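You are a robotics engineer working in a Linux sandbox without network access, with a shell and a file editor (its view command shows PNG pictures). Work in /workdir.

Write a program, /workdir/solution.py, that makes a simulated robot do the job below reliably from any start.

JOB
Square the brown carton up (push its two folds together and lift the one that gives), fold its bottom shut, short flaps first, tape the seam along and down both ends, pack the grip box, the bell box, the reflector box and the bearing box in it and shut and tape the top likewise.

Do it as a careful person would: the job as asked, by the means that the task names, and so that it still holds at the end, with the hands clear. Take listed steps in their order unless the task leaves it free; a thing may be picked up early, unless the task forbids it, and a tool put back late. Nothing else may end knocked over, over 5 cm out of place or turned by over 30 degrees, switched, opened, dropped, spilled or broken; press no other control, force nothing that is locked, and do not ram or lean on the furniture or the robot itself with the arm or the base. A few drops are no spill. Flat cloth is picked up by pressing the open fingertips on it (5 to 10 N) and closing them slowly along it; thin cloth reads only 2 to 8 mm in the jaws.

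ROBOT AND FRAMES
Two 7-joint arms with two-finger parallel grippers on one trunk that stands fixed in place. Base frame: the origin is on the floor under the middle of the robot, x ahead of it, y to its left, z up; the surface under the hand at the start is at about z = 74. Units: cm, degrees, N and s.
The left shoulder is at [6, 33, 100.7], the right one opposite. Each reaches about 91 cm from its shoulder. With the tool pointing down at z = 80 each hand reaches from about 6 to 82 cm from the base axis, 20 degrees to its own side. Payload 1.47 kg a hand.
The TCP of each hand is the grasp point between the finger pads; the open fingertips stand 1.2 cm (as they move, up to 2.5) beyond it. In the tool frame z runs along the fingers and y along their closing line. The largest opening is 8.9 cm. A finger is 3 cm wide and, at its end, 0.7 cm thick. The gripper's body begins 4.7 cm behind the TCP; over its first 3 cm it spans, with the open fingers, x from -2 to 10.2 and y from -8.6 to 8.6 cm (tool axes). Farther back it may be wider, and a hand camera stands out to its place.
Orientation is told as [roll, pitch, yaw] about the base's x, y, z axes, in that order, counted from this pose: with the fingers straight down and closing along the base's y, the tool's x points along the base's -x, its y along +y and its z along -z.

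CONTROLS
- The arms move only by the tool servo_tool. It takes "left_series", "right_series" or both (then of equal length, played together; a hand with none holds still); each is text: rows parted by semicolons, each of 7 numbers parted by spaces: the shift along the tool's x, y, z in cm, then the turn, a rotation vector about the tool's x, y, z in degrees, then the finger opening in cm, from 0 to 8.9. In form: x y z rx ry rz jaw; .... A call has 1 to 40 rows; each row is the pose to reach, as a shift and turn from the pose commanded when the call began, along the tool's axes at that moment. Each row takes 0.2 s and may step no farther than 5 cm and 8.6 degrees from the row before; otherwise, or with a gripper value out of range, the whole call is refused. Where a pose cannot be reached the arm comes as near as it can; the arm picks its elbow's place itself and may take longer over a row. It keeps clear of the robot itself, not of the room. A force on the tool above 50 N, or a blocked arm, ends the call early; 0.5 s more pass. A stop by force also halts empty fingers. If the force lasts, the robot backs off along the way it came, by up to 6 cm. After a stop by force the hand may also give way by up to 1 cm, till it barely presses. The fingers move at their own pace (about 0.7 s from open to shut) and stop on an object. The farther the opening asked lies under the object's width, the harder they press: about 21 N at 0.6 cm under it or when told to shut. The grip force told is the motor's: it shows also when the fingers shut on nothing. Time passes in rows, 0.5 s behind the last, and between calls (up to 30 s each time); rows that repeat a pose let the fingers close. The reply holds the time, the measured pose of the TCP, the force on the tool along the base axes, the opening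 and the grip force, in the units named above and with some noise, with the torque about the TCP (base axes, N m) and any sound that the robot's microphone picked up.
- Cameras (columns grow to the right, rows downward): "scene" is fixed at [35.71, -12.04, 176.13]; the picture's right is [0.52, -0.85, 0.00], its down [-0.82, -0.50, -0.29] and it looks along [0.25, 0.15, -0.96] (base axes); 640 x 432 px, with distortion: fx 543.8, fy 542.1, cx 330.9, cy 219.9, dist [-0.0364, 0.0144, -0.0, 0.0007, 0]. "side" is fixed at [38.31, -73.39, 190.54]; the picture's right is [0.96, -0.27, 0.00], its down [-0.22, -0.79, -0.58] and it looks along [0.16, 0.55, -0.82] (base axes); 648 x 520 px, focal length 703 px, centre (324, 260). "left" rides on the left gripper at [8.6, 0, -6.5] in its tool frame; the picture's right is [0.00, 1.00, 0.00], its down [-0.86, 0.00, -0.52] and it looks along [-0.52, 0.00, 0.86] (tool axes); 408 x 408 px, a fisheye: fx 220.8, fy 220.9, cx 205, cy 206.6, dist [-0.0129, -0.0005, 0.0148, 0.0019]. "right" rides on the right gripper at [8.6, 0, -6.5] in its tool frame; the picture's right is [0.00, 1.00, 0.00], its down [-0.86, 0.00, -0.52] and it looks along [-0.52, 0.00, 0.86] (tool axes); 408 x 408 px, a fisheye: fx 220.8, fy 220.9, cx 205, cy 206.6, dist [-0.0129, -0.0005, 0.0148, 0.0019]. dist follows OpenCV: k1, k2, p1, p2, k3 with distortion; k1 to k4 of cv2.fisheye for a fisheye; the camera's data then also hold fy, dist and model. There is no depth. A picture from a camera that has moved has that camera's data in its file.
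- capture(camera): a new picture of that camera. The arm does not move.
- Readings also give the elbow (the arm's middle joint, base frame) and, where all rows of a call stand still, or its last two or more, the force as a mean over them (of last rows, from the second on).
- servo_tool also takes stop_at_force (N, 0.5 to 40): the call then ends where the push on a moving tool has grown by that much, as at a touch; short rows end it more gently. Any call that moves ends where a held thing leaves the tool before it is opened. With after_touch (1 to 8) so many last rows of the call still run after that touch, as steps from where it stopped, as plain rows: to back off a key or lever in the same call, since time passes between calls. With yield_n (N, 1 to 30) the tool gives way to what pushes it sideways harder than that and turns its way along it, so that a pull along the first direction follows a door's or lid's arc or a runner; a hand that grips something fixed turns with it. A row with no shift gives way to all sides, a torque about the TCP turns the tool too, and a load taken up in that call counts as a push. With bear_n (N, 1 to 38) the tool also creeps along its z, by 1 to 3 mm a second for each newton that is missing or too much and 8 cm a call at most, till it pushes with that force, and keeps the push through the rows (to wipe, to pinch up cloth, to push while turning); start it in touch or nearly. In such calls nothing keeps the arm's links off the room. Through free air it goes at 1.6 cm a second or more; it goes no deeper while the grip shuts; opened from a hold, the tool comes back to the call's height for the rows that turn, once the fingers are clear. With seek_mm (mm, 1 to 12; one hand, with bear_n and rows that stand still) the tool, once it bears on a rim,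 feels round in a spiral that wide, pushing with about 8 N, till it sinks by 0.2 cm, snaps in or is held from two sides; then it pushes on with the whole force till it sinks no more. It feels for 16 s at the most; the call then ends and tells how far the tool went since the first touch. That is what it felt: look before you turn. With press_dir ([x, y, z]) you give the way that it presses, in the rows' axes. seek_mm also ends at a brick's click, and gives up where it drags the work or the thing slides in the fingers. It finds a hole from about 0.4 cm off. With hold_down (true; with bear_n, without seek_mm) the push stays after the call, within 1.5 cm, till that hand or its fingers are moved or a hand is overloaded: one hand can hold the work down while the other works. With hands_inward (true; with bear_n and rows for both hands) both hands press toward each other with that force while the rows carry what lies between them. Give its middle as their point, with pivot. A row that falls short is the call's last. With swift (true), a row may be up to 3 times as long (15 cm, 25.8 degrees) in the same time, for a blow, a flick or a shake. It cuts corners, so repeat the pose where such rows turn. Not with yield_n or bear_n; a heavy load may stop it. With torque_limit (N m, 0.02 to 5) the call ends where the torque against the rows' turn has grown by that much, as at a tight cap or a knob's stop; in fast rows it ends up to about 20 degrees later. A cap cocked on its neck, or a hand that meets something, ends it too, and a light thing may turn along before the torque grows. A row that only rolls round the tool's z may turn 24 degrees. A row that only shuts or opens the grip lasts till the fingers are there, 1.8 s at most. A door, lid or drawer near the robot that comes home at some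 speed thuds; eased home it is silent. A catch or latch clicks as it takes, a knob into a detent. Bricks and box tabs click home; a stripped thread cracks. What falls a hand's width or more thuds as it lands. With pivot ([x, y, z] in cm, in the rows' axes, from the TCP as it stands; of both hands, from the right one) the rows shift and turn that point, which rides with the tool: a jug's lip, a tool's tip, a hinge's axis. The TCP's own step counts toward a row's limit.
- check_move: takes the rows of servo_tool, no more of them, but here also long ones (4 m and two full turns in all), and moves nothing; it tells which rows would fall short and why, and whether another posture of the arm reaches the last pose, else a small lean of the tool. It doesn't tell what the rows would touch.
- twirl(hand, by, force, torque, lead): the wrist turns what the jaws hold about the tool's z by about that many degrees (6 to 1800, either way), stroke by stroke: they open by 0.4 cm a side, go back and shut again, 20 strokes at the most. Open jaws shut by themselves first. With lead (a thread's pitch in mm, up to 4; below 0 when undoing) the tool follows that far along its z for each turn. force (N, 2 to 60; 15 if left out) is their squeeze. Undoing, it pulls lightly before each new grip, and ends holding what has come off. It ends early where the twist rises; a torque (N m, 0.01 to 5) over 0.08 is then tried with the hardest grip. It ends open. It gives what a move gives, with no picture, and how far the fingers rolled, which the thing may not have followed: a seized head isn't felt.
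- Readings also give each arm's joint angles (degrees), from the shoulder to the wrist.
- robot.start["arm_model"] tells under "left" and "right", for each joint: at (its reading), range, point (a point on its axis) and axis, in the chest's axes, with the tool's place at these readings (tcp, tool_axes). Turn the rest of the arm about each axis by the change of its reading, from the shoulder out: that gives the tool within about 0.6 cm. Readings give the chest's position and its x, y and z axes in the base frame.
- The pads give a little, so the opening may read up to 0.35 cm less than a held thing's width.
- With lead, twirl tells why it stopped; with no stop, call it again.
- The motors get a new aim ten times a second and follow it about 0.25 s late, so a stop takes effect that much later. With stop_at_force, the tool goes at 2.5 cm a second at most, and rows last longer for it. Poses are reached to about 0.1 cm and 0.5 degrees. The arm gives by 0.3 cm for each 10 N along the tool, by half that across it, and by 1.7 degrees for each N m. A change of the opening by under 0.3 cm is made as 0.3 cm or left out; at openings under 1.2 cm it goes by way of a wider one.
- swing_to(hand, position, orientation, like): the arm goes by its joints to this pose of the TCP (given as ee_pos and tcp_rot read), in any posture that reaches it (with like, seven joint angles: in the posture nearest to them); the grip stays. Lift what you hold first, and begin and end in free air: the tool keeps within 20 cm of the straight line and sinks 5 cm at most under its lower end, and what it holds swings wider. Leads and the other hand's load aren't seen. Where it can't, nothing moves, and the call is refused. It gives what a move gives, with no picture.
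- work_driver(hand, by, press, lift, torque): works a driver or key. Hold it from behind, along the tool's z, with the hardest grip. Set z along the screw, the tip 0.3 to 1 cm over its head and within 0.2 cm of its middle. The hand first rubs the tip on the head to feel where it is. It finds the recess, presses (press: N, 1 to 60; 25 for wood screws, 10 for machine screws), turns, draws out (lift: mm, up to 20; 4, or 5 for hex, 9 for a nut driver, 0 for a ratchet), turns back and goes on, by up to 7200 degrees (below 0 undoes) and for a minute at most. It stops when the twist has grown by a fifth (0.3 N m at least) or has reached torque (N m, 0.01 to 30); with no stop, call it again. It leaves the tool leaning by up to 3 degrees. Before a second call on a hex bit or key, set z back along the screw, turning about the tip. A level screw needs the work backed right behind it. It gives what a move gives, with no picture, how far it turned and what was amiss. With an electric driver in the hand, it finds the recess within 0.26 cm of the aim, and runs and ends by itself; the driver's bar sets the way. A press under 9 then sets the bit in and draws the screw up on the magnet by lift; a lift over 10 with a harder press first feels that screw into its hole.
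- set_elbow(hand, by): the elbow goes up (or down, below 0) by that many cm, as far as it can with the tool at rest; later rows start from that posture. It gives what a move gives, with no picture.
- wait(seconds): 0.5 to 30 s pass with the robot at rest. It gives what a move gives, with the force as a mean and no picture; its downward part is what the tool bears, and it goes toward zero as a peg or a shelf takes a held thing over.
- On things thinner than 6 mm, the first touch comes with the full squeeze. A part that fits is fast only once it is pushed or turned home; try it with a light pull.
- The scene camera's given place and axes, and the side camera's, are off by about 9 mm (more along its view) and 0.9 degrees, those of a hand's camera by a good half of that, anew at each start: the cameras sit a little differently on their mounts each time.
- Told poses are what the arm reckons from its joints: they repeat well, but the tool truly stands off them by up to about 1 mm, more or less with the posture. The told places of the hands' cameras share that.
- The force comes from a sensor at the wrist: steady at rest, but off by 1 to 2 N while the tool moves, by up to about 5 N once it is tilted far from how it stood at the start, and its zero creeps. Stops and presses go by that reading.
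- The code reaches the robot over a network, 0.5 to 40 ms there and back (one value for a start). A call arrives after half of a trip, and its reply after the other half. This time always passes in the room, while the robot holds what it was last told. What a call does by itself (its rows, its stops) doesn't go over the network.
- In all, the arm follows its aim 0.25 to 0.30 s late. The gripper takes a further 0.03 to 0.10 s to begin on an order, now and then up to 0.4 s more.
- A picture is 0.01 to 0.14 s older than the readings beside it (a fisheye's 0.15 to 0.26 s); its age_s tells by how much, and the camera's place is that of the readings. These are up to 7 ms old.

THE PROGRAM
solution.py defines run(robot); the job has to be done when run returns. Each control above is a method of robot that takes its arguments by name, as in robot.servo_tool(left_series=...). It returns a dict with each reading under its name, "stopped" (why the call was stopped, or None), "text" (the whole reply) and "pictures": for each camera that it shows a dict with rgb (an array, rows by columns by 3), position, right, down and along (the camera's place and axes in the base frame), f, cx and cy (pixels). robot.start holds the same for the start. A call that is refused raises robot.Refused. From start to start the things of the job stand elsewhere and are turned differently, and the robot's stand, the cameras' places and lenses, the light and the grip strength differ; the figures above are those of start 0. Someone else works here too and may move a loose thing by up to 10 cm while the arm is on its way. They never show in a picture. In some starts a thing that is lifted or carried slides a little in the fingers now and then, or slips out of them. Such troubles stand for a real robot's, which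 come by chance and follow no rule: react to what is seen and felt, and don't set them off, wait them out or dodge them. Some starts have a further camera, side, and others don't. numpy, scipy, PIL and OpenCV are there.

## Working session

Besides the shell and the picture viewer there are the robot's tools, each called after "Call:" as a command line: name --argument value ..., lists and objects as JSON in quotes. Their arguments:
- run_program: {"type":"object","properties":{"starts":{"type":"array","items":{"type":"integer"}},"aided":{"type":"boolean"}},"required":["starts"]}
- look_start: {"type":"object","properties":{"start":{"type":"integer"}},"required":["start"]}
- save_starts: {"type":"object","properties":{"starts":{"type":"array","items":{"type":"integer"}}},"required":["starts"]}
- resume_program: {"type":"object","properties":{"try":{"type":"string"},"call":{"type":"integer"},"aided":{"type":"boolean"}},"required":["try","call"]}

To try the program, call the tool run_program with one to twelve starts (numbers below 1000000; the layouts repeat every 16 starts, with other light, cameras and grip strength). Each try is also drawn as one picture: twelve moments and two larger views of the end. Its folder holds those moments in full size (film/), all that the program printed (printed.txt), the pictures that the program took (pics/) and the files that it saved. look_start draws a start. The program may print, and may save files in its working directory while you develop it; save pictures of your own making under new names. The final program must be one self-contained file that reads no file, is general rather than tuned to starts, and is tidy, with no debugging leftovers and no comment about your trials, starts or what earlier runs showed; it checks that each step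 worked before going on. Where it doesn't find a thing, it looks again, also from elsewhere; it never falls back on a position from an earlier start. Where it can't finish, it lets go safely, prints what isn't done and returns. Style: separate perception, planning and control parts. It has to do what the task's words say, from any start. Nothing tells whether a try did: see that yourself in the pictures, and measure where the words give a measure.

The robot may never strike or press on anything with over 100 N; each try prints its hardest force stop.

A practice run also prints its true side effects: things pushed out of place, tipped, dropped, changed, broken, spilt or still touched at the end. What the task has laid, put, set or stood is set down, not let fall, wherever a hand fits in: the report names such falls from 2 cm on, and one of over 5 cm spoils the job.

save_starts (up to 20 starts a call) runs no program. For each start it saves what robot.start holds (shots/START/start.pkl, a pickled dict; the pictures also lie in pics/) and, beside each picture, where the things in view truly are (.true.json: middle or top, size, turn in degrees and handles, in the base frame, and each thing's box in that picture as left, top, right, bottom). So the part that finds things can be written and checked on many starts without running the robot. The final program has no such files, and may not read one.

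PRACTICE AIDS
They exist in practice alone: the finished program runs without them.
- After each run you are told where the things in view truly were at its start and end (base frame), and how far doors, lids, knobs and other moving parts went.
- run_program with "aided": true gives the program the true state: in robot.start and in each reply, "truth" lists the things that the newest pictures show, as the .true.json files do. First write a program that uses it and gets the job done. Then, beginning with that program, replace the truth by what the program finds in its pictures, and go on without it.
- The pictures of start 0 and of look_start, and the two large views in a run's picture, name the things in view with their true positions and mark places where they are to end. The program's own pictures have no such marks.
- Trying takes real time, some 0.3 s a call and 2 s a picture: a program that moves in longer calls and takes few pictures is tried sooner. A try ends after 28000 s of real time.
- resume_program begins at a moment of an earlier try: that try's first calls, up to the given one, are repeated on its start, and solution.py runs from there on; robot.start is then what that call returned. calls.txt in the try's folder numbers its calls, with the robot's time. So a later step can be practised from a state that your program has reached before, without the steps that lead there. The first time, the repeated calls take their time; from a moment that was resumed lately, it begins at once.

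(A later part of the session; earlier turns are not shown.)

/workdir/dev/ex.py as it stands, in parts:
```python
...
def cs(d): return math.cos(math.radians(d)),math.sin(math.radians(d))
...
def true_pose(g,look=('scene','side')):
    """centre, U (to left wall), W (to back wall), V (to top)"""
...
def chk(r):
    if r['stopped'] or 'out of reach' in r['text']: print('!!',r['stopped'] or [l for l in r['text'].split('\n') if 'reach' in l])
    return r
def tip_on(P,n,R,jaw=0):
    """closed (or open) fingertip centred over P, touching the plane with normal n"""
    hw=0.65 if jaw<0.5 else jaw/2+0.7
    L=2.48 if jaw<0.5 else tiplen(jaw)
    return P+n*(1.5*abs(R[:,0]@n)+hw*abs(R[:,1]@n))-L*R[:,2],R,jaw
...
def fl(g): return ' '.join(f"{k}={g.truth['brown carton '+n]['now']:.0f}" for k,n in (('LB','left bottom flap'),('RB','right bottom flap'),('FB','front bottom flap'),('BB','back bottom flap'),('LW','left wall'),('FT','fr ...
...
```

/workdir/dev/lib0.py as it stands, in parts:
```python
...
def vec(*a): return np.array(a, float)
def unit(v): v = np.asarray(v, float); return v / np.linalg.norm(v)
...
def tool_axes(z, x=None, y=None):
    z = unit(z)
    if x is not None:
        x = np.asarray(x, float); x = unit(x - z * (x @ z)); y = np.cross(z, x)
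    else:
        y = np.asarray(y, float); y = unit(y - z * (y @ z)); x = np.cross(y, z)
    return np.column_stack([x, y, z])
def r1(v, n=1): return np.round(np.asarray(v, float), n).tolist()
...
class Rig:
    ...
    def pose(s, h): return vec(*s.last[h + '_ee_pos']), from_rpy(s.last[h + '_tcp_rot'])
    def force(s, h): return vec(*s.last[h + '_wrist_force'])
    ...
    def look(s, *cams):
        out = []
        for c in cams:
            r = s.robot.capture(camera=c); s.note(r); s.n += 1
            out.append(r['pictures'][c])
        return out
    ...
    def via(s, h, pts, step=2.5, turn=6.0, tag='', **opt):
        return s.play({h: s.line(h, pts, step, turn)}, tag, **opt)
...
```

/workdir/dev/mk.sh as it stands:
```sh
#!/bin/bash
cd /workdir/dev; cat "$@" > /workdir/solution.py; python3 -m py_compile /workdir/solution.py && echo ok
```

```bash
cd /workdir; cat dev/kin.py dev/ex.py dev/e14.py; tail -5 runs/022_start14/calls.txt
```

```text
class ArmModel:
    """Kinematics of one arm, used to pick a posture that lasts through a whole path."""

    REST = np.radians([0, 25, 0, 105, 0, 70, 0])

    def __init__(self, model, chest, chest_axes):
        frame = np.array(chest_axes, float).T
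        self.zero = np.radians(model['at'])
        self.low, self.high = np.radians(model['range']).T
        self.points = np.array(model['point']) @ frame.T + chest
        self.axes = np.array([unit(frame @ a) for a in model['axis']])
        self.tcp = frame @ model['tcp'] + chest
        u, _, v = np.linalg.svd(frame @ np.array(model['tool_axes']).T)
        self.tool = u @ v
        self.skew = np.array([np.cross(np.eye(3), a) for a in self.axes])

    def forward(self, q):
        """Tool place, tool axes, joint points and joint axes for each row of joint angles."""
        turn = np.tile(np.eye(3), (len(q), 1, 1))
        shift = np.zeros((len(q), 3))
        points, axes = [], []
        for i in range(7):
            points.append(turn @ self.points[i] + shift)
            axes.append(turn @ self.axes[i])
            d = (q[:, i] - self.zero[i])[:, None, None]
            turn = turn @ (np.eye(3) + np.sin(d) * self.skew[i] + (1 - np.cos(d)) * (self.skew[i] @ self.skew[i]))
            shift = points[-1] - turn @ self.points[i]
        return turn @ self.tcp + shift, turn @ self.tool, np.stack(points, 1), np.stack(axes, 1)

    def solve(self, q, p, R, steps, settle=0.0):
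        """Moves each row of joint angles toward the pose; gives the rows and what they miss by (cm)."""
        for step in range(steps + 1):
            tcp, tool, points, axes = self.forward(q)
            miss = np.hstack([(p - tcp) / 30, Rotation.from_matrix(R @ tool.transpose(0, 2, 1)).as_rotvec()])
            if step == steps:
                return q, 30 * np.linalg.norm(miss, axis=1)
            jac = np.concatenate([np.cross(axes, tcp[:, None] - points) / 30, axes], 2).transpose(0, 2, 1)
            inverse = jac.transpose(0, 2, 1) @ np.linalg.inv(jac @ jac.transpose(0, 2, 1) + 1e-3 * np.eye(6))
            wish = np.zeros_like(q)
            if step < steps - 4:
                wish[:, :3] = settle * (self.REST[:3] - q[:, :3]) * [0.3, 0.3, 1]
            dq = wish + (inverse @ (miss - (jac @ wish[..., None])[..., 0])[..., None])[..., 0]
            dq *= np.minimum(1, 0.35 / (np.abs(dq).max(1, keepdims=True) + 1e-9))
            q = np.clip(q + dq, self.low, self.high)

    def posture(self, poses, now=None):
        """The joint angles for the first pose from which all poses are followed best, and their cost."""
        seeds = np.array([self.REST + np.radians([0, 0, 0, 0, a, b, c])
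                          for a in (-120, -60, 0, 60, 120) for b in (0, -100) for c in (-120, 0, 120)])
        first, miss = self.solve(seeds, poses[0][0], poses[0][1], 40, 0.3)
        q, worst, room = first, miss, np.full(len(first), np.pi)
        for p, R, *_ in poses:
            q, miss = self.solve(q, p, R, 7, 0.1)
            worst = np.maximum(worst, miss)
            spare = np.minimum(q - self.low, self.high - q)
            spare[:, 3] -= 0.45
            room = np.minimum(room, spare.min(1))
        cost = 50 * np.maximum(worst - 0.1, 0) + 20 * np.maximum(0.45 - room, 0)
        cost += np.abs(first - self.REST) @ [0.6, 0.6, 0.8, 0, 0.3, 0.1, 0.05]
        if now is not None:
            cost += np.abs(first - np.radians(now)) @ [0, 0, 0, 0, 0.2, 0.1, 0.1]
        best = cost.argmin()
        self.debug = (np.degrees(first[best]).round(), np.degrees(q[best]).round(), round(worst[best], 2), round(np.degrees(room[best])))
        return np.degrees(first[best]), cost[best]

ARM0={'arm_model': {'left': {'at': [37.05, -22.57, -15.33, 120.74, -5.85, 81.17, -156.25], 'range': [[-175.0, 175.0], [-116.0, 118.0], [-175.0, 175.0], [-3.0, 181.0], [-175.0, 175.0], [-95.0, 178.0], [-175.0, 175.0]], 'point': [[6.0, 33.0, 0.0], [6.0, 33.0, 0.0], [-2.98, 39.78, 27.06], [1.59, 38.07, 29.0], [33.97, 24.68, 31.35], [33.97, 24.68, 31.35], [40.92, 21.62, 21.65]], 'axis': [[0.0, 0.0, -1.0], [0.6025, 0.7981, 0.0], [0.3064, -0.2313, -0.9234], [0.3863, 0.9168, -0.1015], [-0.9044, 0.3981, 0.1537], [0.4028, 0.9153, -0.0007], [0.0005, 0.0005, 1.0]], 'slides': [False, False, False, False, False, False, False], 'tcp': [40.91, 21.61, 6.67], 'tool_axes': [[-1.0, 0.0001, 0.0005], [0.0001, 1.0, -0.0005], [-0.0005, -0.0005, -1.0]]}, 'right': {'at': [82.71, -23.12, -49.83, 119.71, -17.97, 76.35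, -140.35], 'range': [[-175.0, 175.0], [-116.0, 118.0], [-175.0, 175.0], [-3.0, 181.0], [-175.0, 175.0], [-95.0, 178.0], [-175.0, 175.0]], 'point': [[6.0, -33.0, 0.0], [6.0, -33.0, 0.0], [4.54, -44.41, 26.95], [8.92, -41.83, 28.28], [37.41, -21.33, 27.37], [37.41, -21.33, 27.37], [43.26, -16.48, 17.67]], 'axis': [[0.0, 0.0, 1.0], [-0.9919, 0.1268, 0.0], [-0.0498, -0.3895, 0.9197], [-0.5508, 0.7789, 0.3], [0.7484, 0.62, -0.2357], [-0.6379, 0.7701, 0.0001], [0.0001, 0.0002, -1.0]], 'slides': [False, False, False, False, False, False, False], 'tcp': [43.27, -16.48, 2.69], 'tool_axes': [[-1.0, 0.0002, -0.0001], [0.0002, 1.0, 0.0002], [0.0001, 0.0002, -1.0]]}}, 'chest position': [-0.0, 0.0, 100.69]}

def kin_of(g):
    if not hasattr(g,'K'):
        st=g.robot.start if 'arm_model' in g.robot.start else ARM0
        g.K={h:ArmModel(st['arm_model'][h],vec(*st['chest position']),np.eye(3)) for h in HANDS}
    return g.K
def goto(g,h,p,R,then=(),tag=''):
    k=kin_of(g)[h]
    poses=[(np.asarray(p,float),R)]
    if then: poses+=g.line(h,list(then),8,20,start=poses[0])
    q,c=k.posture(poses,g.last[h+'_joint angles'])
    if c>6: print('POSTURE',h,round(c,1),k.debug)
    return g.swing(h,p,R,q,tag)
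ROLLER=vec(19.3,3.6,0.3)
def gun_pose(c,theta,t=-X):
    th=math.radians(theta)
    R=tool_axes(np.cross(t,Z),x=-t*math.cos(th)-Z*math.sin(th))
    return np.asarray(c,float)-R@ROLLER,R
def roller(g):
    p,R=g.pose('right'); return p+R@ROLLER
def tip_rows(H,ex,frac=0.72,n=16):
    Ra=tool_axes(-Z,x=ex); _,Rb=gun_pose(H,35,-ex)
    foot=vec(ROLLER[0],ROLLER[1],3.2); P=H+Ra@foot
    w=Rot.from_matrix(Ra.T@Rb).as_rotvec(); rows=[]
    for s in np.linspace(0,frac,n+1)[1:]:
        R=Ra@Rot.from_rotvec(w*s).as_matrix()
        tilt=math.acos(-R[2,2])
        rows.append((P+Z*1.2*math.sin(tilt)-R@foot,R,0))
    return rows
DROOP=[5.8]
def gun_pose(c,theta,t=-X):
    th=math.radians(theta); Q=rot(Y,-DROOP[0])
    R=tool_axes(np.cross(t,Z),x=-t*math.cos(th)-Z*math.sin(th))@Q.T
    return np.asarray(c,float)-R@(Q@vec(19.3,3.6,0)+vec(0,0,0.3)),R
def roller(g):
    p,R=g.pose('right'); return np.round(p+R@(rot(Y,-DROOP[0])@vec(19.3,3.6,0)+vec(0,0,0.3)),2)
def tiplen(w): return -2.95+math.sqrt(5.5**2-(w/2-0.85)**2)
def cs(d): return math.cos(math.radians(d)),math.sin(math.radians(d))
def lean_pose(u,lean):
    """fingers down, leaning so that they point along u; camera on the far side"""
    c,s=cs(lean); z=u*s-Z*c
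    v=np.cross(u,Z); v=v if v[0]>0 else -v
    return tool_axes(z,x=v)
def ang(g):
    t=g.truth; c=t.get('brown carton inside')
    return f"LW={t['brown carton left wall']['now']:.0f} in={c and c['top']},{c and c['yaw']}"
def fr(g): return ' '.join(h[0]+str(r1(g.force(h))) for h in HANDS)
def stopper(A,u,phi,pre=0,up=0):
    lean=np.interp(phi,[0,30,95],[4,4,45])
    R=lean_pose(-u,lean); c,s=cs(lean)
    near=A+u*(0.35*cs(min(phi,90))[1]-pre)+Z*(0.12+1.3*s+up)
    return near+0.65*(u*c-Z*s)-2.48*R[:,2],R,0
LOC={'right wall':(-10,-7,0),'back wall':(-10,7,0),'left wall':(10,7,0)}
for nm,sv in (('bottom',-1),('top',1)):
    LOC[f'left {nm} flap']=(10.15,0,4.45*sv); LOC[f'right {nm} flap']=(-10.15,0,4.45*sv)
    LOC[f'front {nm} flap']=(0,-7.15,4.85*sv); LOC[f'back {nm} flap']=(0,7.15,4.85*sv)
def true_pose(g,look=('scene','side')):
    """centre, U (to left wall), W (to back wall), V (to top)"""
    g.look(*look); P=[];Q=[]
    for k,l in LOC.items():
        t=g.truth.get('brown carton '+k)
        if t and t['t']>=g.last['clock']-0.01: P.append(l); Q.append(t['pivot'])
    P=np.array(P,float);Q=np.array(Q,float)
    r,e=Rot.align_vectors(Q-Q.mean(0),P-P.mean(0)); M=r.as_matrix()
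    c=Q.mean(0)-M@P.mean(0)
    print('  pose',r1(c,2),'U',r1(M[:,0],2),'V',r1(M[:,2],2),'n',len(P),'e %.2f'%e)
    return c,M[:,0],M[:,1],M[:,2]
def palm(P,n,d,tilt,W,cam=1):
    """open fingertips on a wall at P (outward normal n); hand leans by tilt toward in-plane direction d"""
    c,s=cs(tilt); z=-(n*c+d*s); x=cam*(d*c-n*s)
    R=tool_axes(z,x=x)
    edge=1.5*np.sign(s)*cam if abs(tilt)>1e-6 else 0
    return P-tiplen(W)*R[:,2]-edge*R[:,0],R,W
PARK={'left':vec(36,36,130),'right':vec(36,-42,130)}
def park_pose(h,R): return PARK[h]+24.7*R[:,2],R
def park(g,*hs,rise=0):
    P={}
    for h in hs:
        p,R=g.cmd[h]; P[h]=g.line(h,[(p+rise*Z,),park_pose(h,R)],4,8)
    g.play(P)
def enter(g,h,path,jaw=None):
    """from park: turn to the path's first orientation in a posture that lasts"""
    p,R=park_pose(h,path[0][1])
    if jaw is not None and abs(jaw-g.jaw[h])>0.2: g.move(h,jaw=jaw)
    goto(g,h,p,R,then=path)
def chk(r):
    if r['stopped'] or 'out of reach' in r['text']: print('!!',r['stopped'] or [l for l in r['text'].split('\n') if 'reach' in l])
    return r
def tip_on(P,n,R,jaw=0):
    """closed (or open) fingertip centred over P, touching the plane with normal n"""
    hw=0.65 if jaw<0.5 else jaw/2+0.7
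    L=2.48 if jaw<0.5 else tiplen(jaw)
    return P+n*(1.5*abs(R[:,0]@n)+hw*abs(R[:,1]@n))-L*R[:,2],R,jaw
def tv(g,name,key='pivot'): return vec(*g.truth['brown carton '+name][key])
def fl(g): return ' '.join(f"{k}={g.truth['brown carton '+n]['now']:.0f}" for k,n in (('LB','left bottom flap'),('RB','right bottom flap'),('FB','front bottom flap'),('BB','back bottom flap'),('LW','left wall'),('FT','front top flap'),('BT','back top flap')) if 'brown carton '+n in g.truth)+' '+str(g.truth['brown carton inside']['top'])+str(g.truth['brown carton inside']['yaw'])
def gun_true(g):
    """gun origin, ex from truth"""
    t=g.truth['red tape gun']; return t
def run(robot):
    g = Rig(robot); g.verbose=False
    c,U,Wd,V=true_pose(g); U=unit(U*[1,1,0]); S=np.cross(U,Z)
    ex=rot(Z,-2)@X; ey=np.cross(Z,ex); H=vec(60.3,-51.5,77.2)-9.15*ex-1.5*ey+5*ex
    RO=vec(18.3,3.6,0.3)
    Ra=tool_axes(-Z,x=ex)
    def gp(cen,theta):
        R=tool_axes(S,x=-U*cs(theta)[0]-Z*cs(theta)[1]); return cen-R@RO,R,0
    Rb=gp(H,35)[1]
    foot=vec(RO[0],RO[1],3.2); P=H+Ra@foot
    w=Rot.from_matrix(Ra.T@Rb).as_rotvec(); rows=[]
    for s in np.linspace(0,0.75,17)[1:]:
        R=Ra@Rot.from_rotvec(w*s).as_matrix(); tilt=math.acos(-R[2,2])
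        rows.append((P+Z*(1.2*math.sin(tilt)-0.2)-R@foot,R,0))
    top=c+Z*5.1
    start=top-U*13.5-Z*4.5
    path=[(H+14*Z,Ra),(H,Ra)]+rows[3::4]+[gp(top-U*10+Z*8,60),gp(start,88),gp(top+Z*1.2,60),gp(top+U*11.5-Z*4,45)]
    enter(g,'right',path,5)
    g.via('right',[(H+14*Z,Ra)],step=4); g.look('right'); g.show('gun'); print(g.truth['red tape gun'])
    g.move('right',H,step=1.5); g.move('right',jaw=0); print(g.state('right'))
    g.look('right')
    chk(g.play({'right':rows})); print(g.state('right'))
    g.move('right',g.cmd['right'][0]+16*Z,step=1.5)
    chk(g.via('right',[gp(top-U*10+Z*8-S*12,50),gp(top-U*13.5+Z*4,88)],step=2,turn=4))
    g.look('right','side','scene'); print(g.state('right'),g.last['right_joint angles']); print(g.truth['red tape gun'])
    p,R=g.pose('right'); t=g.truth['red tape gun']
    print('centre in tool',R.T@(vec(*t['centre'])-p),'handle',R.T@(vec(*t['handles'][0])-p))
    def hold(tpos,up):
        R=tool_axes(-Z*cs(50)[0]-U*cs(50)[1],x=-U)
        p,R,j=tip_on(top+U*tpos+Z*up,Z,R,5.5); return p,R,j
    enter(g,'left',[hold(3,8),hold(3,0)],5.5)
    chk(g.via('left',[hold(3,12),hold(3,4.5)],step=3))
    for up in (3,2,1,0.5,0,-0.3,-0.6):
        chk(g.via('left',[hold(3,up),hold(3,up),hold(3,up)],step=0.5)); print(up,fr(g),fl(g),g.pose('left')[0]-g.cmd['left'][0])
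    g.look('left','side','scene')
170 313.6 s servo_tool
171 314.7 s servo_tool
172 314.8 s capture
173 314.8 s capture
174 314.9 s capture
```

```bash
cd /workdir; ls runs/022_start14 runs/022_start14/pics | head -60; cat runs/022_start14/printed.txt | head -60
```

```text
runs/022_start14:
calls.txt
film
film.png
pics
printed.txt
solution.py

runs/022_start14/pics:
182_side.json
182_side.png
183_scene.json
183_scene.png
184_side.json
184_side.png
188_right.json
188_right.png
191_right.json
191_right.png
196_right.json
196_right.png
197_side.json
197_side.png
198_scene.json
198_scene.png
210_left.json
210_left.png
211_side.json
211_side.png
212_scene.json
212_scene.png
  pose [58.3, -20.58, 85.9] U [-0.92, 0.39, 0.0] V [-0.0, -0.0, -1.0] n 10 e 0.20
POSTURE right 15.0 (array([-12., -33.,  -4., 132.,  -2.,  80., -13.]), array([ -5., -32.,   4., 169., 108.,  77.,  -4.]), np.float64(0.0), -14)
[4] 279.0 swing  r p[36.03, -41.99, 105.29] r[-0.1, 0.1, 178.0] F[0.2, 0.3, 0.0] T[-0.05, 0.03, 0.0] w4.95 g0.2 [-11.6, -32.7, -4.0, 132.5, -2.0, 80.1, -12.5] 
    T red tape gun {'centre': [60.3, -51.5, 76.9], 'size': [30.7, 12.5, 5.8], 'yaw': -2.0, 'tilt': 0, 'foot_top_z': [74.0, 79.8], 't': 281.8}
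{'name': 'red tape gun', 'centre': [60.3, -51.5, 76.9], 'size': [30.7, 12.5, 5.8], 'yaw': -2.0, 'tilt': 0, 'foot_top_z': [74.0, 79.8], 'handles': [[50.9, -53.0, 76.9]], 't': 281.8}
r p[56.09, -52.85, 77.18] r[0.0, 0.1, 177.8] F[0.5, -0.9, 0.2] T[-0.04, -0.04, -0.11] w2.2 g19.7
r p[60.01, -52.53, 86.58] r[-66.7, -24.2, 156.6] F[-1.0, 2.1, -3.8] T[-0.04, 0.18, -0.2] w2.2 g19.6
r p[73.4, -27.27, 113.43] r[-88.0, -87.8, 155.2] F[-1.5, 1.8, -4.1] T[0.09, 0.04, -0.31] w2.2 g19.6 [-30.0, 30.8, 20.2, 84.8, 84.9, 76.4, 63.5]
{'name': 'red tape gun', 'centre': [75.3, -27.7, 109.2], 'size': [30.7, 12.5, 5.8], 'yaw': 7.0, 'tilt': 91, 'foot_top_z': [93.6, 124.8], 'handles': [[73.3, -27.0, 118.5]], 't': 298.0}
centre in tool [ 4.30001635 -1.75448678  0.34559446] handle [-5.07409524e+00  2.15759703e-03  2.03353888e-01]
[17] 301.1 swing  l p[53.44, 28.62, 114.07] r[0.2, 49.7, 157.2] F[-0.2, 0.3, -0.4] T[-0.07, -0.04, -0.03] w5.48 g0.2 [-0.2, -30.2, 1.3, 137.3, 35.9, 30.1, -46.1] 
3 l[0.5, -0.3, 2.2] r[-1.0, 2.1, -4.6] LB=87 RB=100 FB=53 BB=53 LW=89 FT=1 BT=0 [58.2, -20.6, 90.1]-23.0 [0.02410658 0.01815551 0.11421494]
2 l[-0.2, 0.0, 4.2] r[-1.2, 2.2, -4.6] LB=88 RB=100 FB=61 BB=62 LW=89 FT=1 BT=0 [58.2, -20.6, 90.1]-23.0 [ 0.03410658 -0.06184449  0.19421494]
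1 l[0.1, -0.1, 6.6] r[-1.2, 2.1, -4.5] LB=88 RB=100 FB=69 BB=69 LW=89 FT=1 BT=0 [58.2, -20.5, 90.1]-23.0 [ 0.04410658 -0.03184449  0.49421494]
0.5 l[-0.5, 0.1, 7.2] r[-1.1, 2.2, -4.6] LB=89 RB=100 FB=74 BB=75 LW=89 FT=1 BT=0 [58.2, -20.5, 90.1]-23.0 [ 0.04410658 -0.05184449  0.53421494]
0 l[1.2, -0.4, 7.9] r[-1.1, 1.9, -4.5] LB=89 RB=100 FB=79 BB=80 LW=89 FT=1 BT=0 [58.2, -20.5, 90.1]-23.0 [ 0.06410658 -0.07184449  0.63421494]
-0.3 l[0.4, 0.1, 8.8] r[-1.0, 2.1, -4.7] LB=89 RB=100 FB=82 BB=83 LW=89 FT=1 BT=0 [58.2, -20.5, 90.1]-23.0 [ 0.08410658 -0.08184449  0.66421494]
-0.6 l[0.1, 0.2, 9.3] r[-1.2, 2.2, -4.4] LB=89 RB=100 FB=86 BB=86 LW=89 FT=1 BT=0 [58.2, -20.5, 90.1]-23.0 [ 0.08410658 -0.08184449  0.69421494]
```

View /workdir/runs/022_start14/pics/211_side.png

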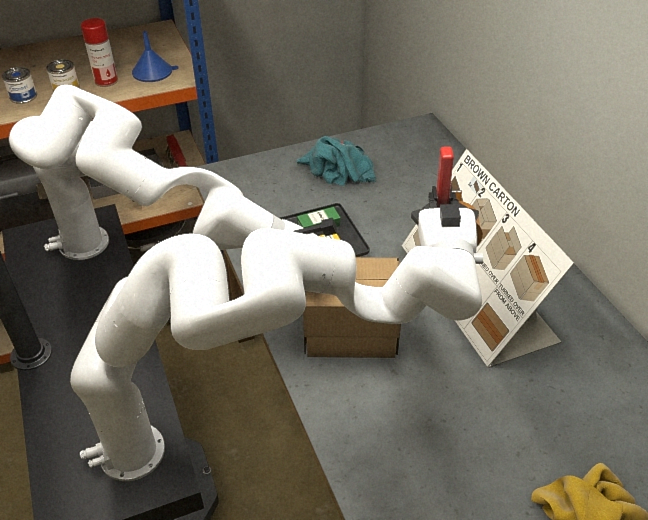

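View /workdir/runs/022_start14/pics/196_right.png

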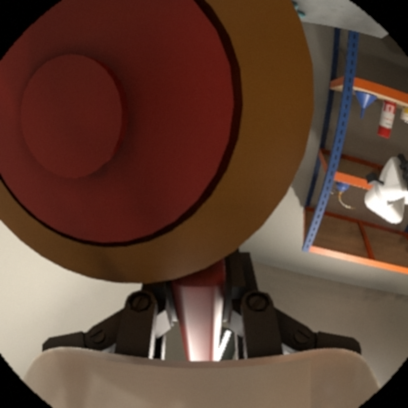

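View /workdir/runs/022_start14/pics/188_right.png

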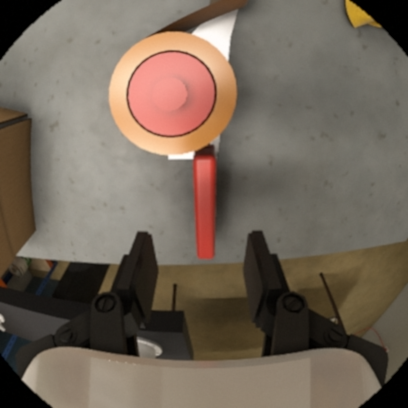

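```bash
cd /workdir/dev; cat > e15.py <<'EOF'
def run(robot):
    g = Rig(robot); g.verbose=False
    c=vec(58.3,-20.58,85.9); U=unit(vec(-0.92,0.39,0)); S=np.cross(U,Z); top=c+Z*5.1
    RO=vec(18.3,3.6,0.3)
    def gp(a,b,theta):
        R=tool_axes(S,x=-U*cs(theta)[0]-Z*cs(theta)[1]); return top+a*U+b*Z-R@RO,R,0
    def hold(tpos,up):
        R=tool_axes(-Z*cs(50)[0]-U*cs(50)[1],x=-U)
        p,R,j=tip_on(top+U*tpos+Z*up,Z,R,5.5); return p,R,j
    g.cmd['left']=hold(3,-0.6)[:2]; g.cmd['right']=gp(-13.5,4,88)[:2]; g.jaw={'left':5.5,'right':0}
    def rep(tag):
        p,R=g.pose('right'); q=p+R@RO-top
        print(tag,'roller',r1([q@U,q@S,q@Z],2),'Fr',r1(np.array([U,S,Z])@(g.force('right')-F0)),'T',round((vec(*g.last['right_wrist_torque'])-T0)@S,2),'Fl',r1(np.array([U,S,Z])@g.force('left')),fl(g),g.last.get('sound',''),[l for l in g.last['text'].split('\n') if l and not l.startswith(('left_','right_','chest','clock'))])
    true_pose(g)
    F0=g.force('right'); T0=vec(*g.last['right_wrist_torque'])
    for up in (-0.9,-1.2):
        chk(g.via('left',[hold(3,up)]*3,step=0.5)); rep('left %.1f'%up)
    chk(g.via('right',[gp(-13.5,-4.5,88)]+[gp(-13.5,-4.5,88)]*2,step=1.5))
    F0=g.force('right'); T0=vec(*g.last['right_wrist_torque'])
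    for a in (-12.2,-11.8,-11.5,-11.2,-11.0):
        chk(g.via('right',[gp(a,-4.5,88)]*3,step=0.5)); rep('in %.1f'%a)
    g.look('side','left')
    for b in (-3.5,-2.5,-1.5,-0.5):
        chk(g.via('right',[gp(-11.0,b,88)]*2,step=0.5)); rep('up %.1f'%b)
    g.look('side','left')
    for k in (20,40,60,75,90):
        r=np.interp(k,[0,90],[0.65,0.8])
        chk(g.via('right',[gp(-10.35-r*cs(k)[0]+0.0,0.1+r*cs(k)[1],88)]*2,step=0.5)); rep('corner %d'%k)
    g.look('side','left')
    for a in (-9,-7,-5,-3):
        chk(g.via('right',[gp(a,0.7,85)]*2,step=0.7)); rep('top %.1f'%a)
    g.look('side','left','scene')
    print(g.truth.keys())
EOF
./mk.sh lib0.py kin.py ex.py e15.py
```

```text
ok
```

Call:
resume_program --try "022_start14" --call 174 --aided true

```text
start 14: the program ran to its end; ended at 341 s after 32 calls; force stops 0; side effects: carton back bottom is still touched; carton front bottom is still touched; tape gun is still touched; picture: runs/023_start14/film.png
truly, at the start (base frame, cm): grip box middle [65.0, 16.5, 75.9], turned -90.0 degrees; brown carton inside top [54.2, -13.0, 81.3], turned -90.0 degrees; bell box middle [52.0, 16.5, 76.4], turned -90.0 degrees; reflector box middle [52.0, 7.2, 75.7], turned -90.0 degrees; bearing box middle [64.5, 7.2, 75.9], turned -90.0 degrees; brown carton front bottom flap middle [50.1, -13.0, 74.2], turned to 0.0 degrees (shut 90.0, open 0.0); brown carton left bottom flap middle [50.5, -10.0, 74.8], turned to 0.0 degrees (shut 90.0, open 0.0); brown carton back bottom flap middle [50.1, -27.0, 75.1], turned to 0.0 degrees (shut 90.0, open 0.0); brown carton left wall middle [58.5, -10.0, 74.8], turned to 2.0 degrees (shut 90.0, open 0.0); brown carton right bottom flap middle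 [50.5, -30.0, 74.4], turned to -0.0 degrees (shut 90.0, open 0.0); brown carton back wall middle [58.5, -27.0, 75.1], turned to 178.0 degrees (shut 90.0, open 0.0); brown carton right wall middle [58.5, -30.0, 74.4], turned to 2.0 degrees (shut 90.0, open 0.0); brown carton left top flap middle [66.4, -10.0, 74.8], turned to 0.0 degrees (shut 90.0, open 0.0); brown carton front top flap middle [66.8, -13.0, 74.2], turned to 0.0 degrees (shut 90.0, open 0.0); brown carton back top flap middle [66.8, -27.0, 75.1], turned to 0.0 degrees (shut 90.0, open 0.0); black spares tray middle [59.5, 12.0, 74.7], turned -90.0 degrees
truly, at the end (base frame, cm): brown carton middle [55.5, -27.2, 85.9], turned -23.0 degrees; grip box middle [65.0, 16.5, 75.9], turned -90.0 degrees; brown carton inside top [58.2, -20.6, 90.1], turned -23.0 degrees; bell box middle [52.0, 16.5, 76.4], turned -90.0 degrees; reflector box middle [52.0, 7.2, 75.7], turned -90.0 degrees; bearing box middle [64.5, 7.2, 75.9], turned -90.0 degrees; brown carton left bottom flap middle [52.2, -18.1, 90.3], turned to 90.0 degrees (shut 90.0, open 0.0); brown carton front bottom flap middle [56.9, -23.9, 90.7], turned to 90.4 degrees (shut 90.0, open 0.0); brown carton back bottom flap middle [59.8, -17.3, 90.7], turned to 90.3 degrees (shut 90.0, open 0.0); red tape gun middle [64.9, -23.2, 106.6], turned -9.0 degrees; brown carton back wall middle [61.1, -14.0, 85.9], turned to 90.7 degrees (shut 90.0, open 0.0); brown carton right bottom flap middle [64.5, -23.1, 89.7], turned to 100.0 degrees (shut 90.0, open 0.0); brown carton left top flap middle [48.9, -16.7, 77.9], turned to 0.0 degrees (shut 90.0, open 0.0); brown carton right wall middle [67.7, -24.5, 85.9], turned to 89.3 degrees (shut 90.0, open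 0.0); brown carton front top flap middle [55.5, -27.1, 77.5], turned to 0.9 degrees (shut 90.0, open 0.0); brown carton right top flap middle [67.7, -24.5, 77.9], turned to -0.0 degrees (shut 90.0, open 0.0)
truly, parts that move: brown carton front bottom flap turns from 90 (shut) to 0 (open) degrees: 0 at the start, 0 to 90.4 on the way, 90.4 at the end; brown carton left bottom flap turns from 90 (shut) to 0 (open) degrees: 0 at the start, 0 to 90 on the way, 90 at the end; brown carton back bottom flap turns from 90 (shut) to 0 (open) degrees: 0 at the start, 0 to 90.3 on the way, 90.3 at the end; brown carton left wall turns from 90 (shut) to 0 (open) degrees: 2 at the start, 2 to 89.4 on the way, 89.3 at the end; brown carton right bottom flap turns from 90 (shut) to 0 (open) degrees: -0 at the start, -0 to 100 on the way, 100 at the end; brown carton back wall turns from 90 (shut) to 0 (open) degrees: 178 at the start, 90.6 to 178 on the way, 90.7 at the end; brown carton right wall turns from 90 (shut) to 0 (open) degrees: 2 at the start, 2 to 89.4 on the way, 89.3 at the end; brown carton left top flap turns from 90 (shut) to 0 (open) degrees: 0 at the start, 0 to 0 on the way, 0 at the end
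.57] Fr [-0.2, -0.0, -0.2] T -0.01 Fl [1.1, 0.6, 11.2] LB=90 RB=100 FB=90 BB=90 LW=89 FT=1 [58.2, -20.6, 90.1]-23.0  ["right joints allow a turn about the tool's z of: [110.0, -230.0]", 'stops so far: 1, the hardest at 54 N']
corner 60 roller [-10.65, 0.03, 0.75] Fr [-0.3, 0.0, 0.2] T -0.02 Fl [0.9, 0.5, 10.9] LB=90 RB=100 FB=90 BB=90 LW=89 FT=1 [58.2, -20.6, 90.1]-23.0  ["right joints allow a turn about the tool's z of: [110.0, -230.0]", 'stops so far: 1, the hardest at 54 N']
corner 75 roller [-10.53, 0.07, 0.9] Fr [-0.4, -0.0, -0.2] T 0.0 Fl [1.0, 0.6, 11.0] LB=90 RB=100 FB=90 BB=90 LW=89 FT=1 [58.2, -20.6, 90.1]-23.0  ["right joints allow a turn about the tool's z of: [110.0, -230.0]", 'stops so far: 1, the hardest at 54 N']
corner 90 roller [-10.29, 0.09, 0.93] Fr [-0.2, 0.2, 0.0] T -0.0 Fl [1.0, 0.6, 11.0] LB=90 RB=100 FB=90 BB=90 LW=89 FT=1 [58.2, -20.6, 90.1]-23.0  ["right joints allow a turn about the tool's z of: [110.0, -230.0]", 'stops so far: 1, the hardest at 54 N']
top -9.0 roller [-9.05, 0.2, 1.08] Fr [-1.1, 0.2, 7.0] T -0.05 Fl [0.6, 0.4, 10.8] LB=90 RB=100 FB=90 BB=90 LW=89 FT=1 [58.2, -20.6, 90.1]-23.0  ["right joints allow a turn about the tool's z of: [120.0, -220.0]", 'heard: rip', 'stops so far: 1, the hardest at 54 N']
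top -7.0 roller [-7.01, 0.18, 1.09] Fr [-1.1, 0.3, 7.6] T -0.04 Fl [0.5, 0.7, 10.9] LB=90 RB=100 FB=90 BB=90 LW=89 FT=1 [58.2, -20.6, 90.1]-23.0  ["right joints allow a turn about the tool's z of: [120.0, -220.0]", 'heard: rip', 'stops so far: 1, the hardest at 54 N']
top -5.0 roller [-5.06, 0.15, 1.09] Fr [-1.3, -0.1, 7.9] T -0.03 Fl [0.7, 0.6, 10.8] LB=90 RB=100 FB=90 BB=90 LW=89 FT=1 [58.2, -20.6, 90.1]-23.0  ["right joints allow a turn about the tool's z of: [120.0, -220.0]", 'heard: rip', 'stops so far: 1, the hardest at 54 N']
top -3.0 roller [-3.06, 0.16, 1.05] Fr [-1.3, -0.2, 7.9] T -0.02 Fl [0.6, 0.3, 10.8] LB=90 RB=100 FB=90 BB=90 LW=89 FT=1 [58.2, -20.6, 90.1]-23.0  ["right joints allow a turn about the tool's z of: [120.0, -220.0]", 'heard: rip', 'stops so far: 1, the hardest at 54 N']
dict_keys(['brown carton', 'grip box', 'brown carton inside', 'bell box', 'reflector box', 'bearing box', 'brown carton left bottom flap', 'brown carton front bottom flap', 'brown carton back bottom flap', 'red tape gun', 'brown carton left wall', 'brown carton back wall', 'brown carton right bottom flap', 'brown carton right wall', 'brown carton left top flap', 'brown carton front top flap', 'brown carton right top flap'])
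```

```bash
cd /workdir; sed 's/\["right joints[^"]*",//; s/\["left joints[^"]*",//' runs/023_start14/printed.txt | cut -c1-190 | head -30; ls runs/023_start14/pics; cd dev; python mont.py 023 left 0,1,2,3 2 1.5 2>&1 | tail -2; cat mont.py
```

```text
  pose [58.3, -20.58, 85.89] U [-0.92, 0.39, 0.0] V [-0.0, -0.0, -1.0] n 9 e 0.18
left -0.9 roller [-13.58, -0.02, 3.94] Fr [-0.1, -0.2, 0.0] T 0.01 Fl [0.5, 0.3, 9.7] LB=90 RB=100 FB=89 BB=89 LW=89 FT=1 [58.2, -20.5, 90.1]-23.0   'stops so far: 1, the hardest at 54 N']
left -1.2 roller [-13.58, -0.02, 3.95] Fr [0.0, -0.2, 0.0] T -0.0 Fl [1.2, 0.3, 11.1] LB=90 RB=100 FB=90 BB=90 LW=89 FT=1 [58.2, -20.6, 90.1]-23.0   'stops so far: 1, the hardest at 54 N']
in -12.2 roller [-12.22, 0.05, -4.5] Fr [-0.4, -0.1, -0.1] T 0.01 Fl [1.1, 0.6, 11.2] LB=90 RB=100 FB=90 BB=90 LW=89 FT=1 [58.2, -20.6, 90.1]-23.0   'stops so far: 1, the hardest at 54 N']
in -11.8 roller [-11.83, -0.01, -4.45] Fr [-0.2, -0.2, 0.0] T 0.0 Fl [1.0, 0.5, 11.2] LB=90 RB=100 FB=90 BB=90 LW=89 FT=1 [58.2, -20.6, 90.1]-23.0   'stops so far: 1, the hardest at 54 N']
in -11.5 roller [-11.54, 0.01, -4.46] Fr [-0.7, -0.1, 0.0] T -0.01 Fl [1.0, 0.6, 11.3] LB=90 RB=100 FB=90 BB=90 LW=89 FT=1 [58.2, -20.6, 90.1]-23.0   'stops so far: 1, the hardest at 54 N']
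in -11.2 roller [-11.27, -0.01, -4.49] Fr [-1.0, -0.1, -0.3] T -0.13 Fl [1.0, 0.6, 11.0] LB=90 RB=100 FB=90 BB=90 LW=89 FT=1 [58.2, -20.6, 90.1]-23.0   'stops so far: 1, the hardest at 54 N'
in -11.0 roller [-11.22, 0.01, -4.45] Fr [-2.7, -0.3, -0.1] T -0.43 Fl [1.0, 0.6, 11.2] LB=90 RB=100 FB=90 BB=90 LW=89 FT=1 [58.2, -20.6, 90.1]-23.0   'stops so far: 1, the hardest at 54 N']
up -3.5 roller [-11.18, 0.07, -3.45] Fr [-2.1, -0.1, 0.3] T -0.4 Fl [0.5, 0.3, 10.8] LB=90 RB=100 FB=90 BB=90 LW=89 FT=1 [58.2, -20.6, 90.1]-23.0   'stops so far: 1, the hardest at 54 N']
up -2.5 roller [-11.19, 0.08, -2.46] Fr [-2.7, 0.1, -0.3] T -0.43 Fl [1.0, 0.6, 11.2] LB=90 RB=100 FB=90 BB=90 LW=89 FT=1 [58.2, -20.6, 90.1]-23.0   'stops so far: 1, the hardest at 54 N']
up -1.5 roller [-11.19, 0.13, -1.51] Fr [-2.5, -0.1, -0.3] T -0.37 Fl [1.1, 0.6, 11.1] LB=90 RB=100 FB=90 BB=90 LW=89 FT=1 [58.2, -20.6, 90.1]-23.0   'stops so far: 1, the hardest at 54 N']
up -0.5 roller [-11.18, 0.09, -0.47] Fr [-1.9, -0.3, 0.6] T -0.28 Fl [1.2, 0.7, 11.2] LB=90 RB=100 FB=90 BB=90 LW=89 FT=1 [58.2, -20.6, 90.1]-23.0   'stops so far: 1, the hardest at 54 N']
corner 20 roller [-10.91, 0.12, 0.34] Fr [-0.1, -0.1, -0.1] T -0.01 Fl [1.0, 0.6, 11.3] LB=90 RB=100 FB=90 BB=90 LW=89 FT=1 [58.2, -20.6, 90.1]-23.0   'stops so far: 1, the hardest at 54 N']
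corner 40 roller [-10.83, 0.09, 0.57] Fr [-0.2, -0.0, -0.2] T -0.01 Fl [1.1, 0.6, 11.2] LB=90 RB=100 FB=90 BB=90 LW=89 FT=1 [58.2, -20.6, 90.1]-23.0   'stops so far: 1, the hardest at 54 N']
corner 60 roller [-10.65, 0.03, 0.75] Fr [-0.3, 0.0, 0.2] T -0.02 Fl [0.9, 0.5, 10.9] LB=90 RB=100 FB=90 BB=90 LW=89 FT=1 [58.2, -20.6, 90.1]-23.0   'stops so far: 1, the hardest at 54 N']
corner 75 roller [-10.53, 0.07, 0.9] Fr [-0.4, -0.0, -0.2] T 0.0 Fl [1.0, 0.6, 11.0] LB=90 RB=100 FB=90 BB=90 LW=89 FT=1 [58.2, -20.6, 90.1]-23.0   'stops so far: 1, the hardest at 54 N']
corner 90 roller [-10.29, 0.09, 0.93] Fr [-0.2, 0.2, 0.0] T -0.0 Fl [1.0, 0.6, 11.0] LB=90 RB=100 FB=90 BB=90 LW=89 FT=1 [58.2, -20.6, 90.1]-23.0   'stops so far: 1, the hardest at 54 N']
top -9.0 roller [-9.05, 0.2, 1.08] Fr [-1.1, 0.2, 7.0] T -0.05 Fl [0.6, 0.4, 10.8] LB=90 RB=100 FB=90 BB=90 LW=89 FT=1 [58.2, -20.6, 90.1]-23.0   'heard: rip', 'stops so far: 1, the hardest 
top -7.0 roller [-7.01, 0.18, 1.09] Fr [-1.1, 0.3, 7.6] T -0.04 Fl [0.5, 0.7, 10.9] LB=90 RB=100 FB=90 BB=90 LW=89 FT=1 [58.2, -20.6, 90.1]-23.0   'heard: rip', 'stops so far: 1, the hardest
top -5.0 roller [-5.06, 0.15, 1.09] Fr [-1.3, -0.1, 7.9] T -0.03 Fl [0.7, 0.6, 10.8] LB=90 RB=100 FB=90 BB=90 LW=89 FT=1 [58.2, -20.6, 90.1]-23.0   'heard: rip', 'stops so far: 1, the hardes
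top -3.0 roller [-3.06, 0.16, 1.05] Fr [-1.3, -0.2, 7.9] T -0.02 Fl [0.6, 0.3, 10.8] LB=90 RB=100 FB=90 BB=90 LW=89 FT=1 [58.2, -20.6, 90.1]-23.0   'heard: rip', 'stops so far: 1, the hardes
dict_keys(['brown carton', 'grip box', 'brown carton inside', 'bell box', 'reflector box', 'bearing box', 'brown carton left bottom flap', 'brown carton front bottom flap', 'brown carton bac
214_scene.json
214_scene.png
215_scene.json
215_scene.png
216_side.json
216_side.png
225_side.json
225_side.png
226_left.json
226_left.png
231_side.json
231_side.png
232_left.json
232_left.png
239_side.json
239_side.png
240_left.json
240_left.png
245_side.json
245_side.png
246_left.json
246_left.png
247_scene.json
247_scene.png
['226_left.png', '232_left.png', '240_left.png', '246_left.png'] (1224, 1224, 3)
#!/usr/bin/env python3
"""mont.py RUN [cam] [first:last:step] [cols] [scale] -> /tmp/m.png"""
import sys,glob,cv2,numpy as np,os
run=sorted(glob.glob(f'/workdir/runs/{int(sys.argv[1]):03d}_*'))[0]
cam=sys.argv[2] if len(sys.argv)>2 else ''
if cam=='film': fs=sorted(glob.glob(run+'/film/*'))
else: fs=sorted(f for f in glob.glob(run+'/pics/*.png') if any(c in os.path.basename(f) for c in cam.split(',')) or cam=='all')
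if len(sys.argv)>3:
    a=sys.argv[3]
    if ':' in a: fs=fs[slice(*[int(x) if x else None for x in a.split(':')])]
    else: fs=[fs[int(i)] for i in a.split(',')]
cols=int(sys.argv[4]) if len(sys.argv)>4 else 3
sc=float(sys.argv[5]) if len(sys.argv)>5 else 1
crop=[int(x) for x in sys.argv[6].split(',')] if len(sys.argv)>6 else None
ims=[]
for f in fs:
    a=cv2.imread(f)
    if crop: a=a[crop[1]:crop[3],crop[0]:crop[2]]
    a=cv2.resize(a,None,fx=sc,fy=sc,interpolation=cv2.INTER_CUBIC if sc>1 else cv2.INTER_AREA)
    cv2.putText(a,os.path.basename(f)[:-4],(3,14),0,0.5,(0,255,255),1); ims.append(a)
H=max(i.shape[0] for i in ims); W=max(i.shape[1] for i in ims)
rows=(len(ims)+cols-1)//cols
out=np.zeros((rows*H,cols*W,3),np.uint8)
for k,a in enumerate(ims): out[k//cols*H:k//cols*H+a.shape[0],k%cols*W:k%cols*W+a.shape[1]]=a
cv2.imwrite('/tmp/m.png',out); print([os.path.basename(f) for f in fs],out.shape)
```

View /tmp/m.png

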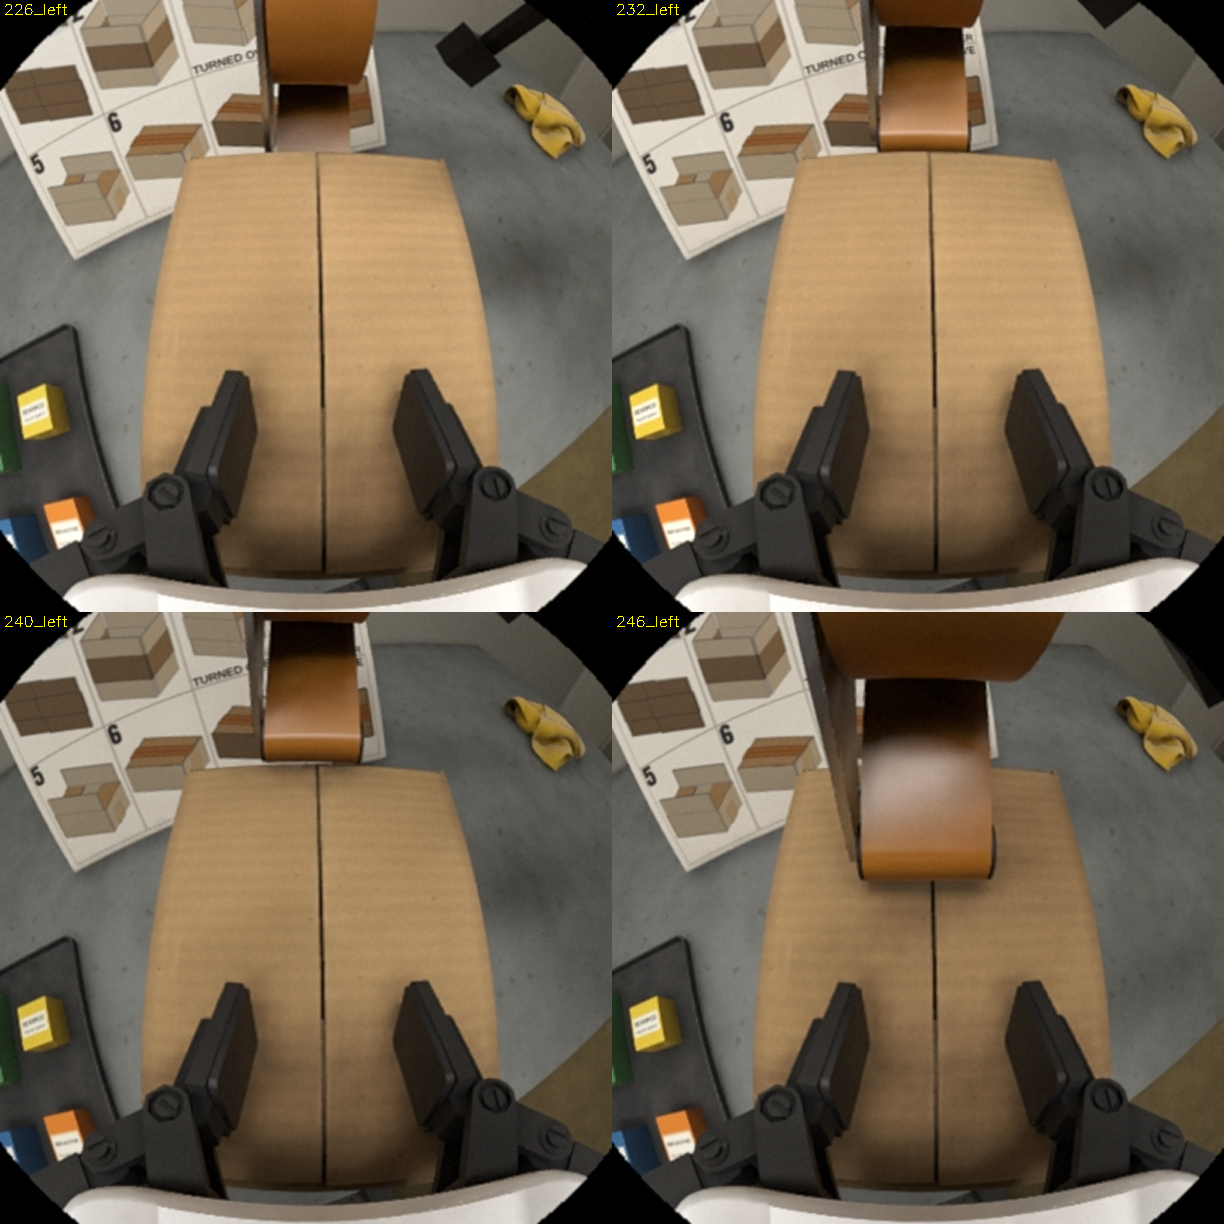

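```bash
cd /workdir/dev
cat > tp.py <<'EOF'
def heard(g): return [l for l in g.last['text'].split('\n') if l and not l.startswith(('left_','right_','chest','clock','stops so')) and 'joints allow' not in l]
class TP:
    def __init__(s,g,c,U):
        s.g=g; s.U=U; s.S=np.cross(U,Z); s.top=c+Z*5.1; s.RO=vec(18.3,3.6,0.3); s.zero()
    def zero(s): s.F0=s.g.force('right'); s.T0=vec(*s.g.last['right_wrist_torque'])
    def gp(s,a,b,theta,side=0):
        R=tool_axes(s.S,x=-s.U*cs(theta)[0]-Z*cs(theta)[1]); return s.top+a*s.U+b*Z+side*s.S-R@s.RO,R,0
    def hold(s,tpos,up):
        R=tool_axes(-Z*cs(50)[0]-s.U*cs(50)[1],x=-s.U)
        return tip_on(s.top+s.U*tpos+Z*up,Z,R,5.5)
    def rep(s,tag):
        g=s.g; p,R=g.pose('right'); q=p+R@s.RO-s.top; B=np.array([s.U,s.S,Z])
        print(tag,'rol',r1(B@q,2),'Fr',r1(B@(g.force('right')-s.F0)),'T',round((vec(*g.last['right_wrist_torque'])-s.T0)@s.S,2),'w',g.last['right_gripper_width'],'Fl',r1(B@g.force('left')),fl(g).split(' ',2)[2],*heard(g))
EOF
cat > e15.py <<'EOF'
def run(robot):
    g = Rig(robot); g.verbose=False
    T=TP(g,vec(58.3,-20.58,85.9),unit(vec(-0.92,0.39,0))); gp,hold,rep=T.gp,T.hold,T.rep
    g.cmd['left']=hold(3,-0.6)[:2]; g.cmd['right']=gp(-13.5,4,88)[:2]; g.jaw={'left':5.5,'right':0}
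    g.look('scene','side')
    chk(g.via('left',[hold(3,-1.6)]*3,step=0.5)); rep('left')
    chk(g.via('right',[gp(-13.5,-6.5,88)]*3,step=1.5)); T.zero()
    b=-6.5
    for a in (-11.0,-10.9,-10.8,-10.7,-10.6,-10.4):
        chk(g.via('right',[gp(a,b,88)]*3,step=0.5)); rep('in %.1f'%a)
        b+=0.8
        chk(g.via('right',[gp(a,b,88)]*2,step=0.5)); rep('  up %.1f'%b)
    g.look('side','left')
EOF
./mk.sh lib0.py kin.py ex.py tp.py e15.py; python mont.py 023 side,scene 6,7 2 2.5 250,100,560,400
```

```text
ok
['245_side.png', '247_scene.png'] (750, 1550, 3)
```

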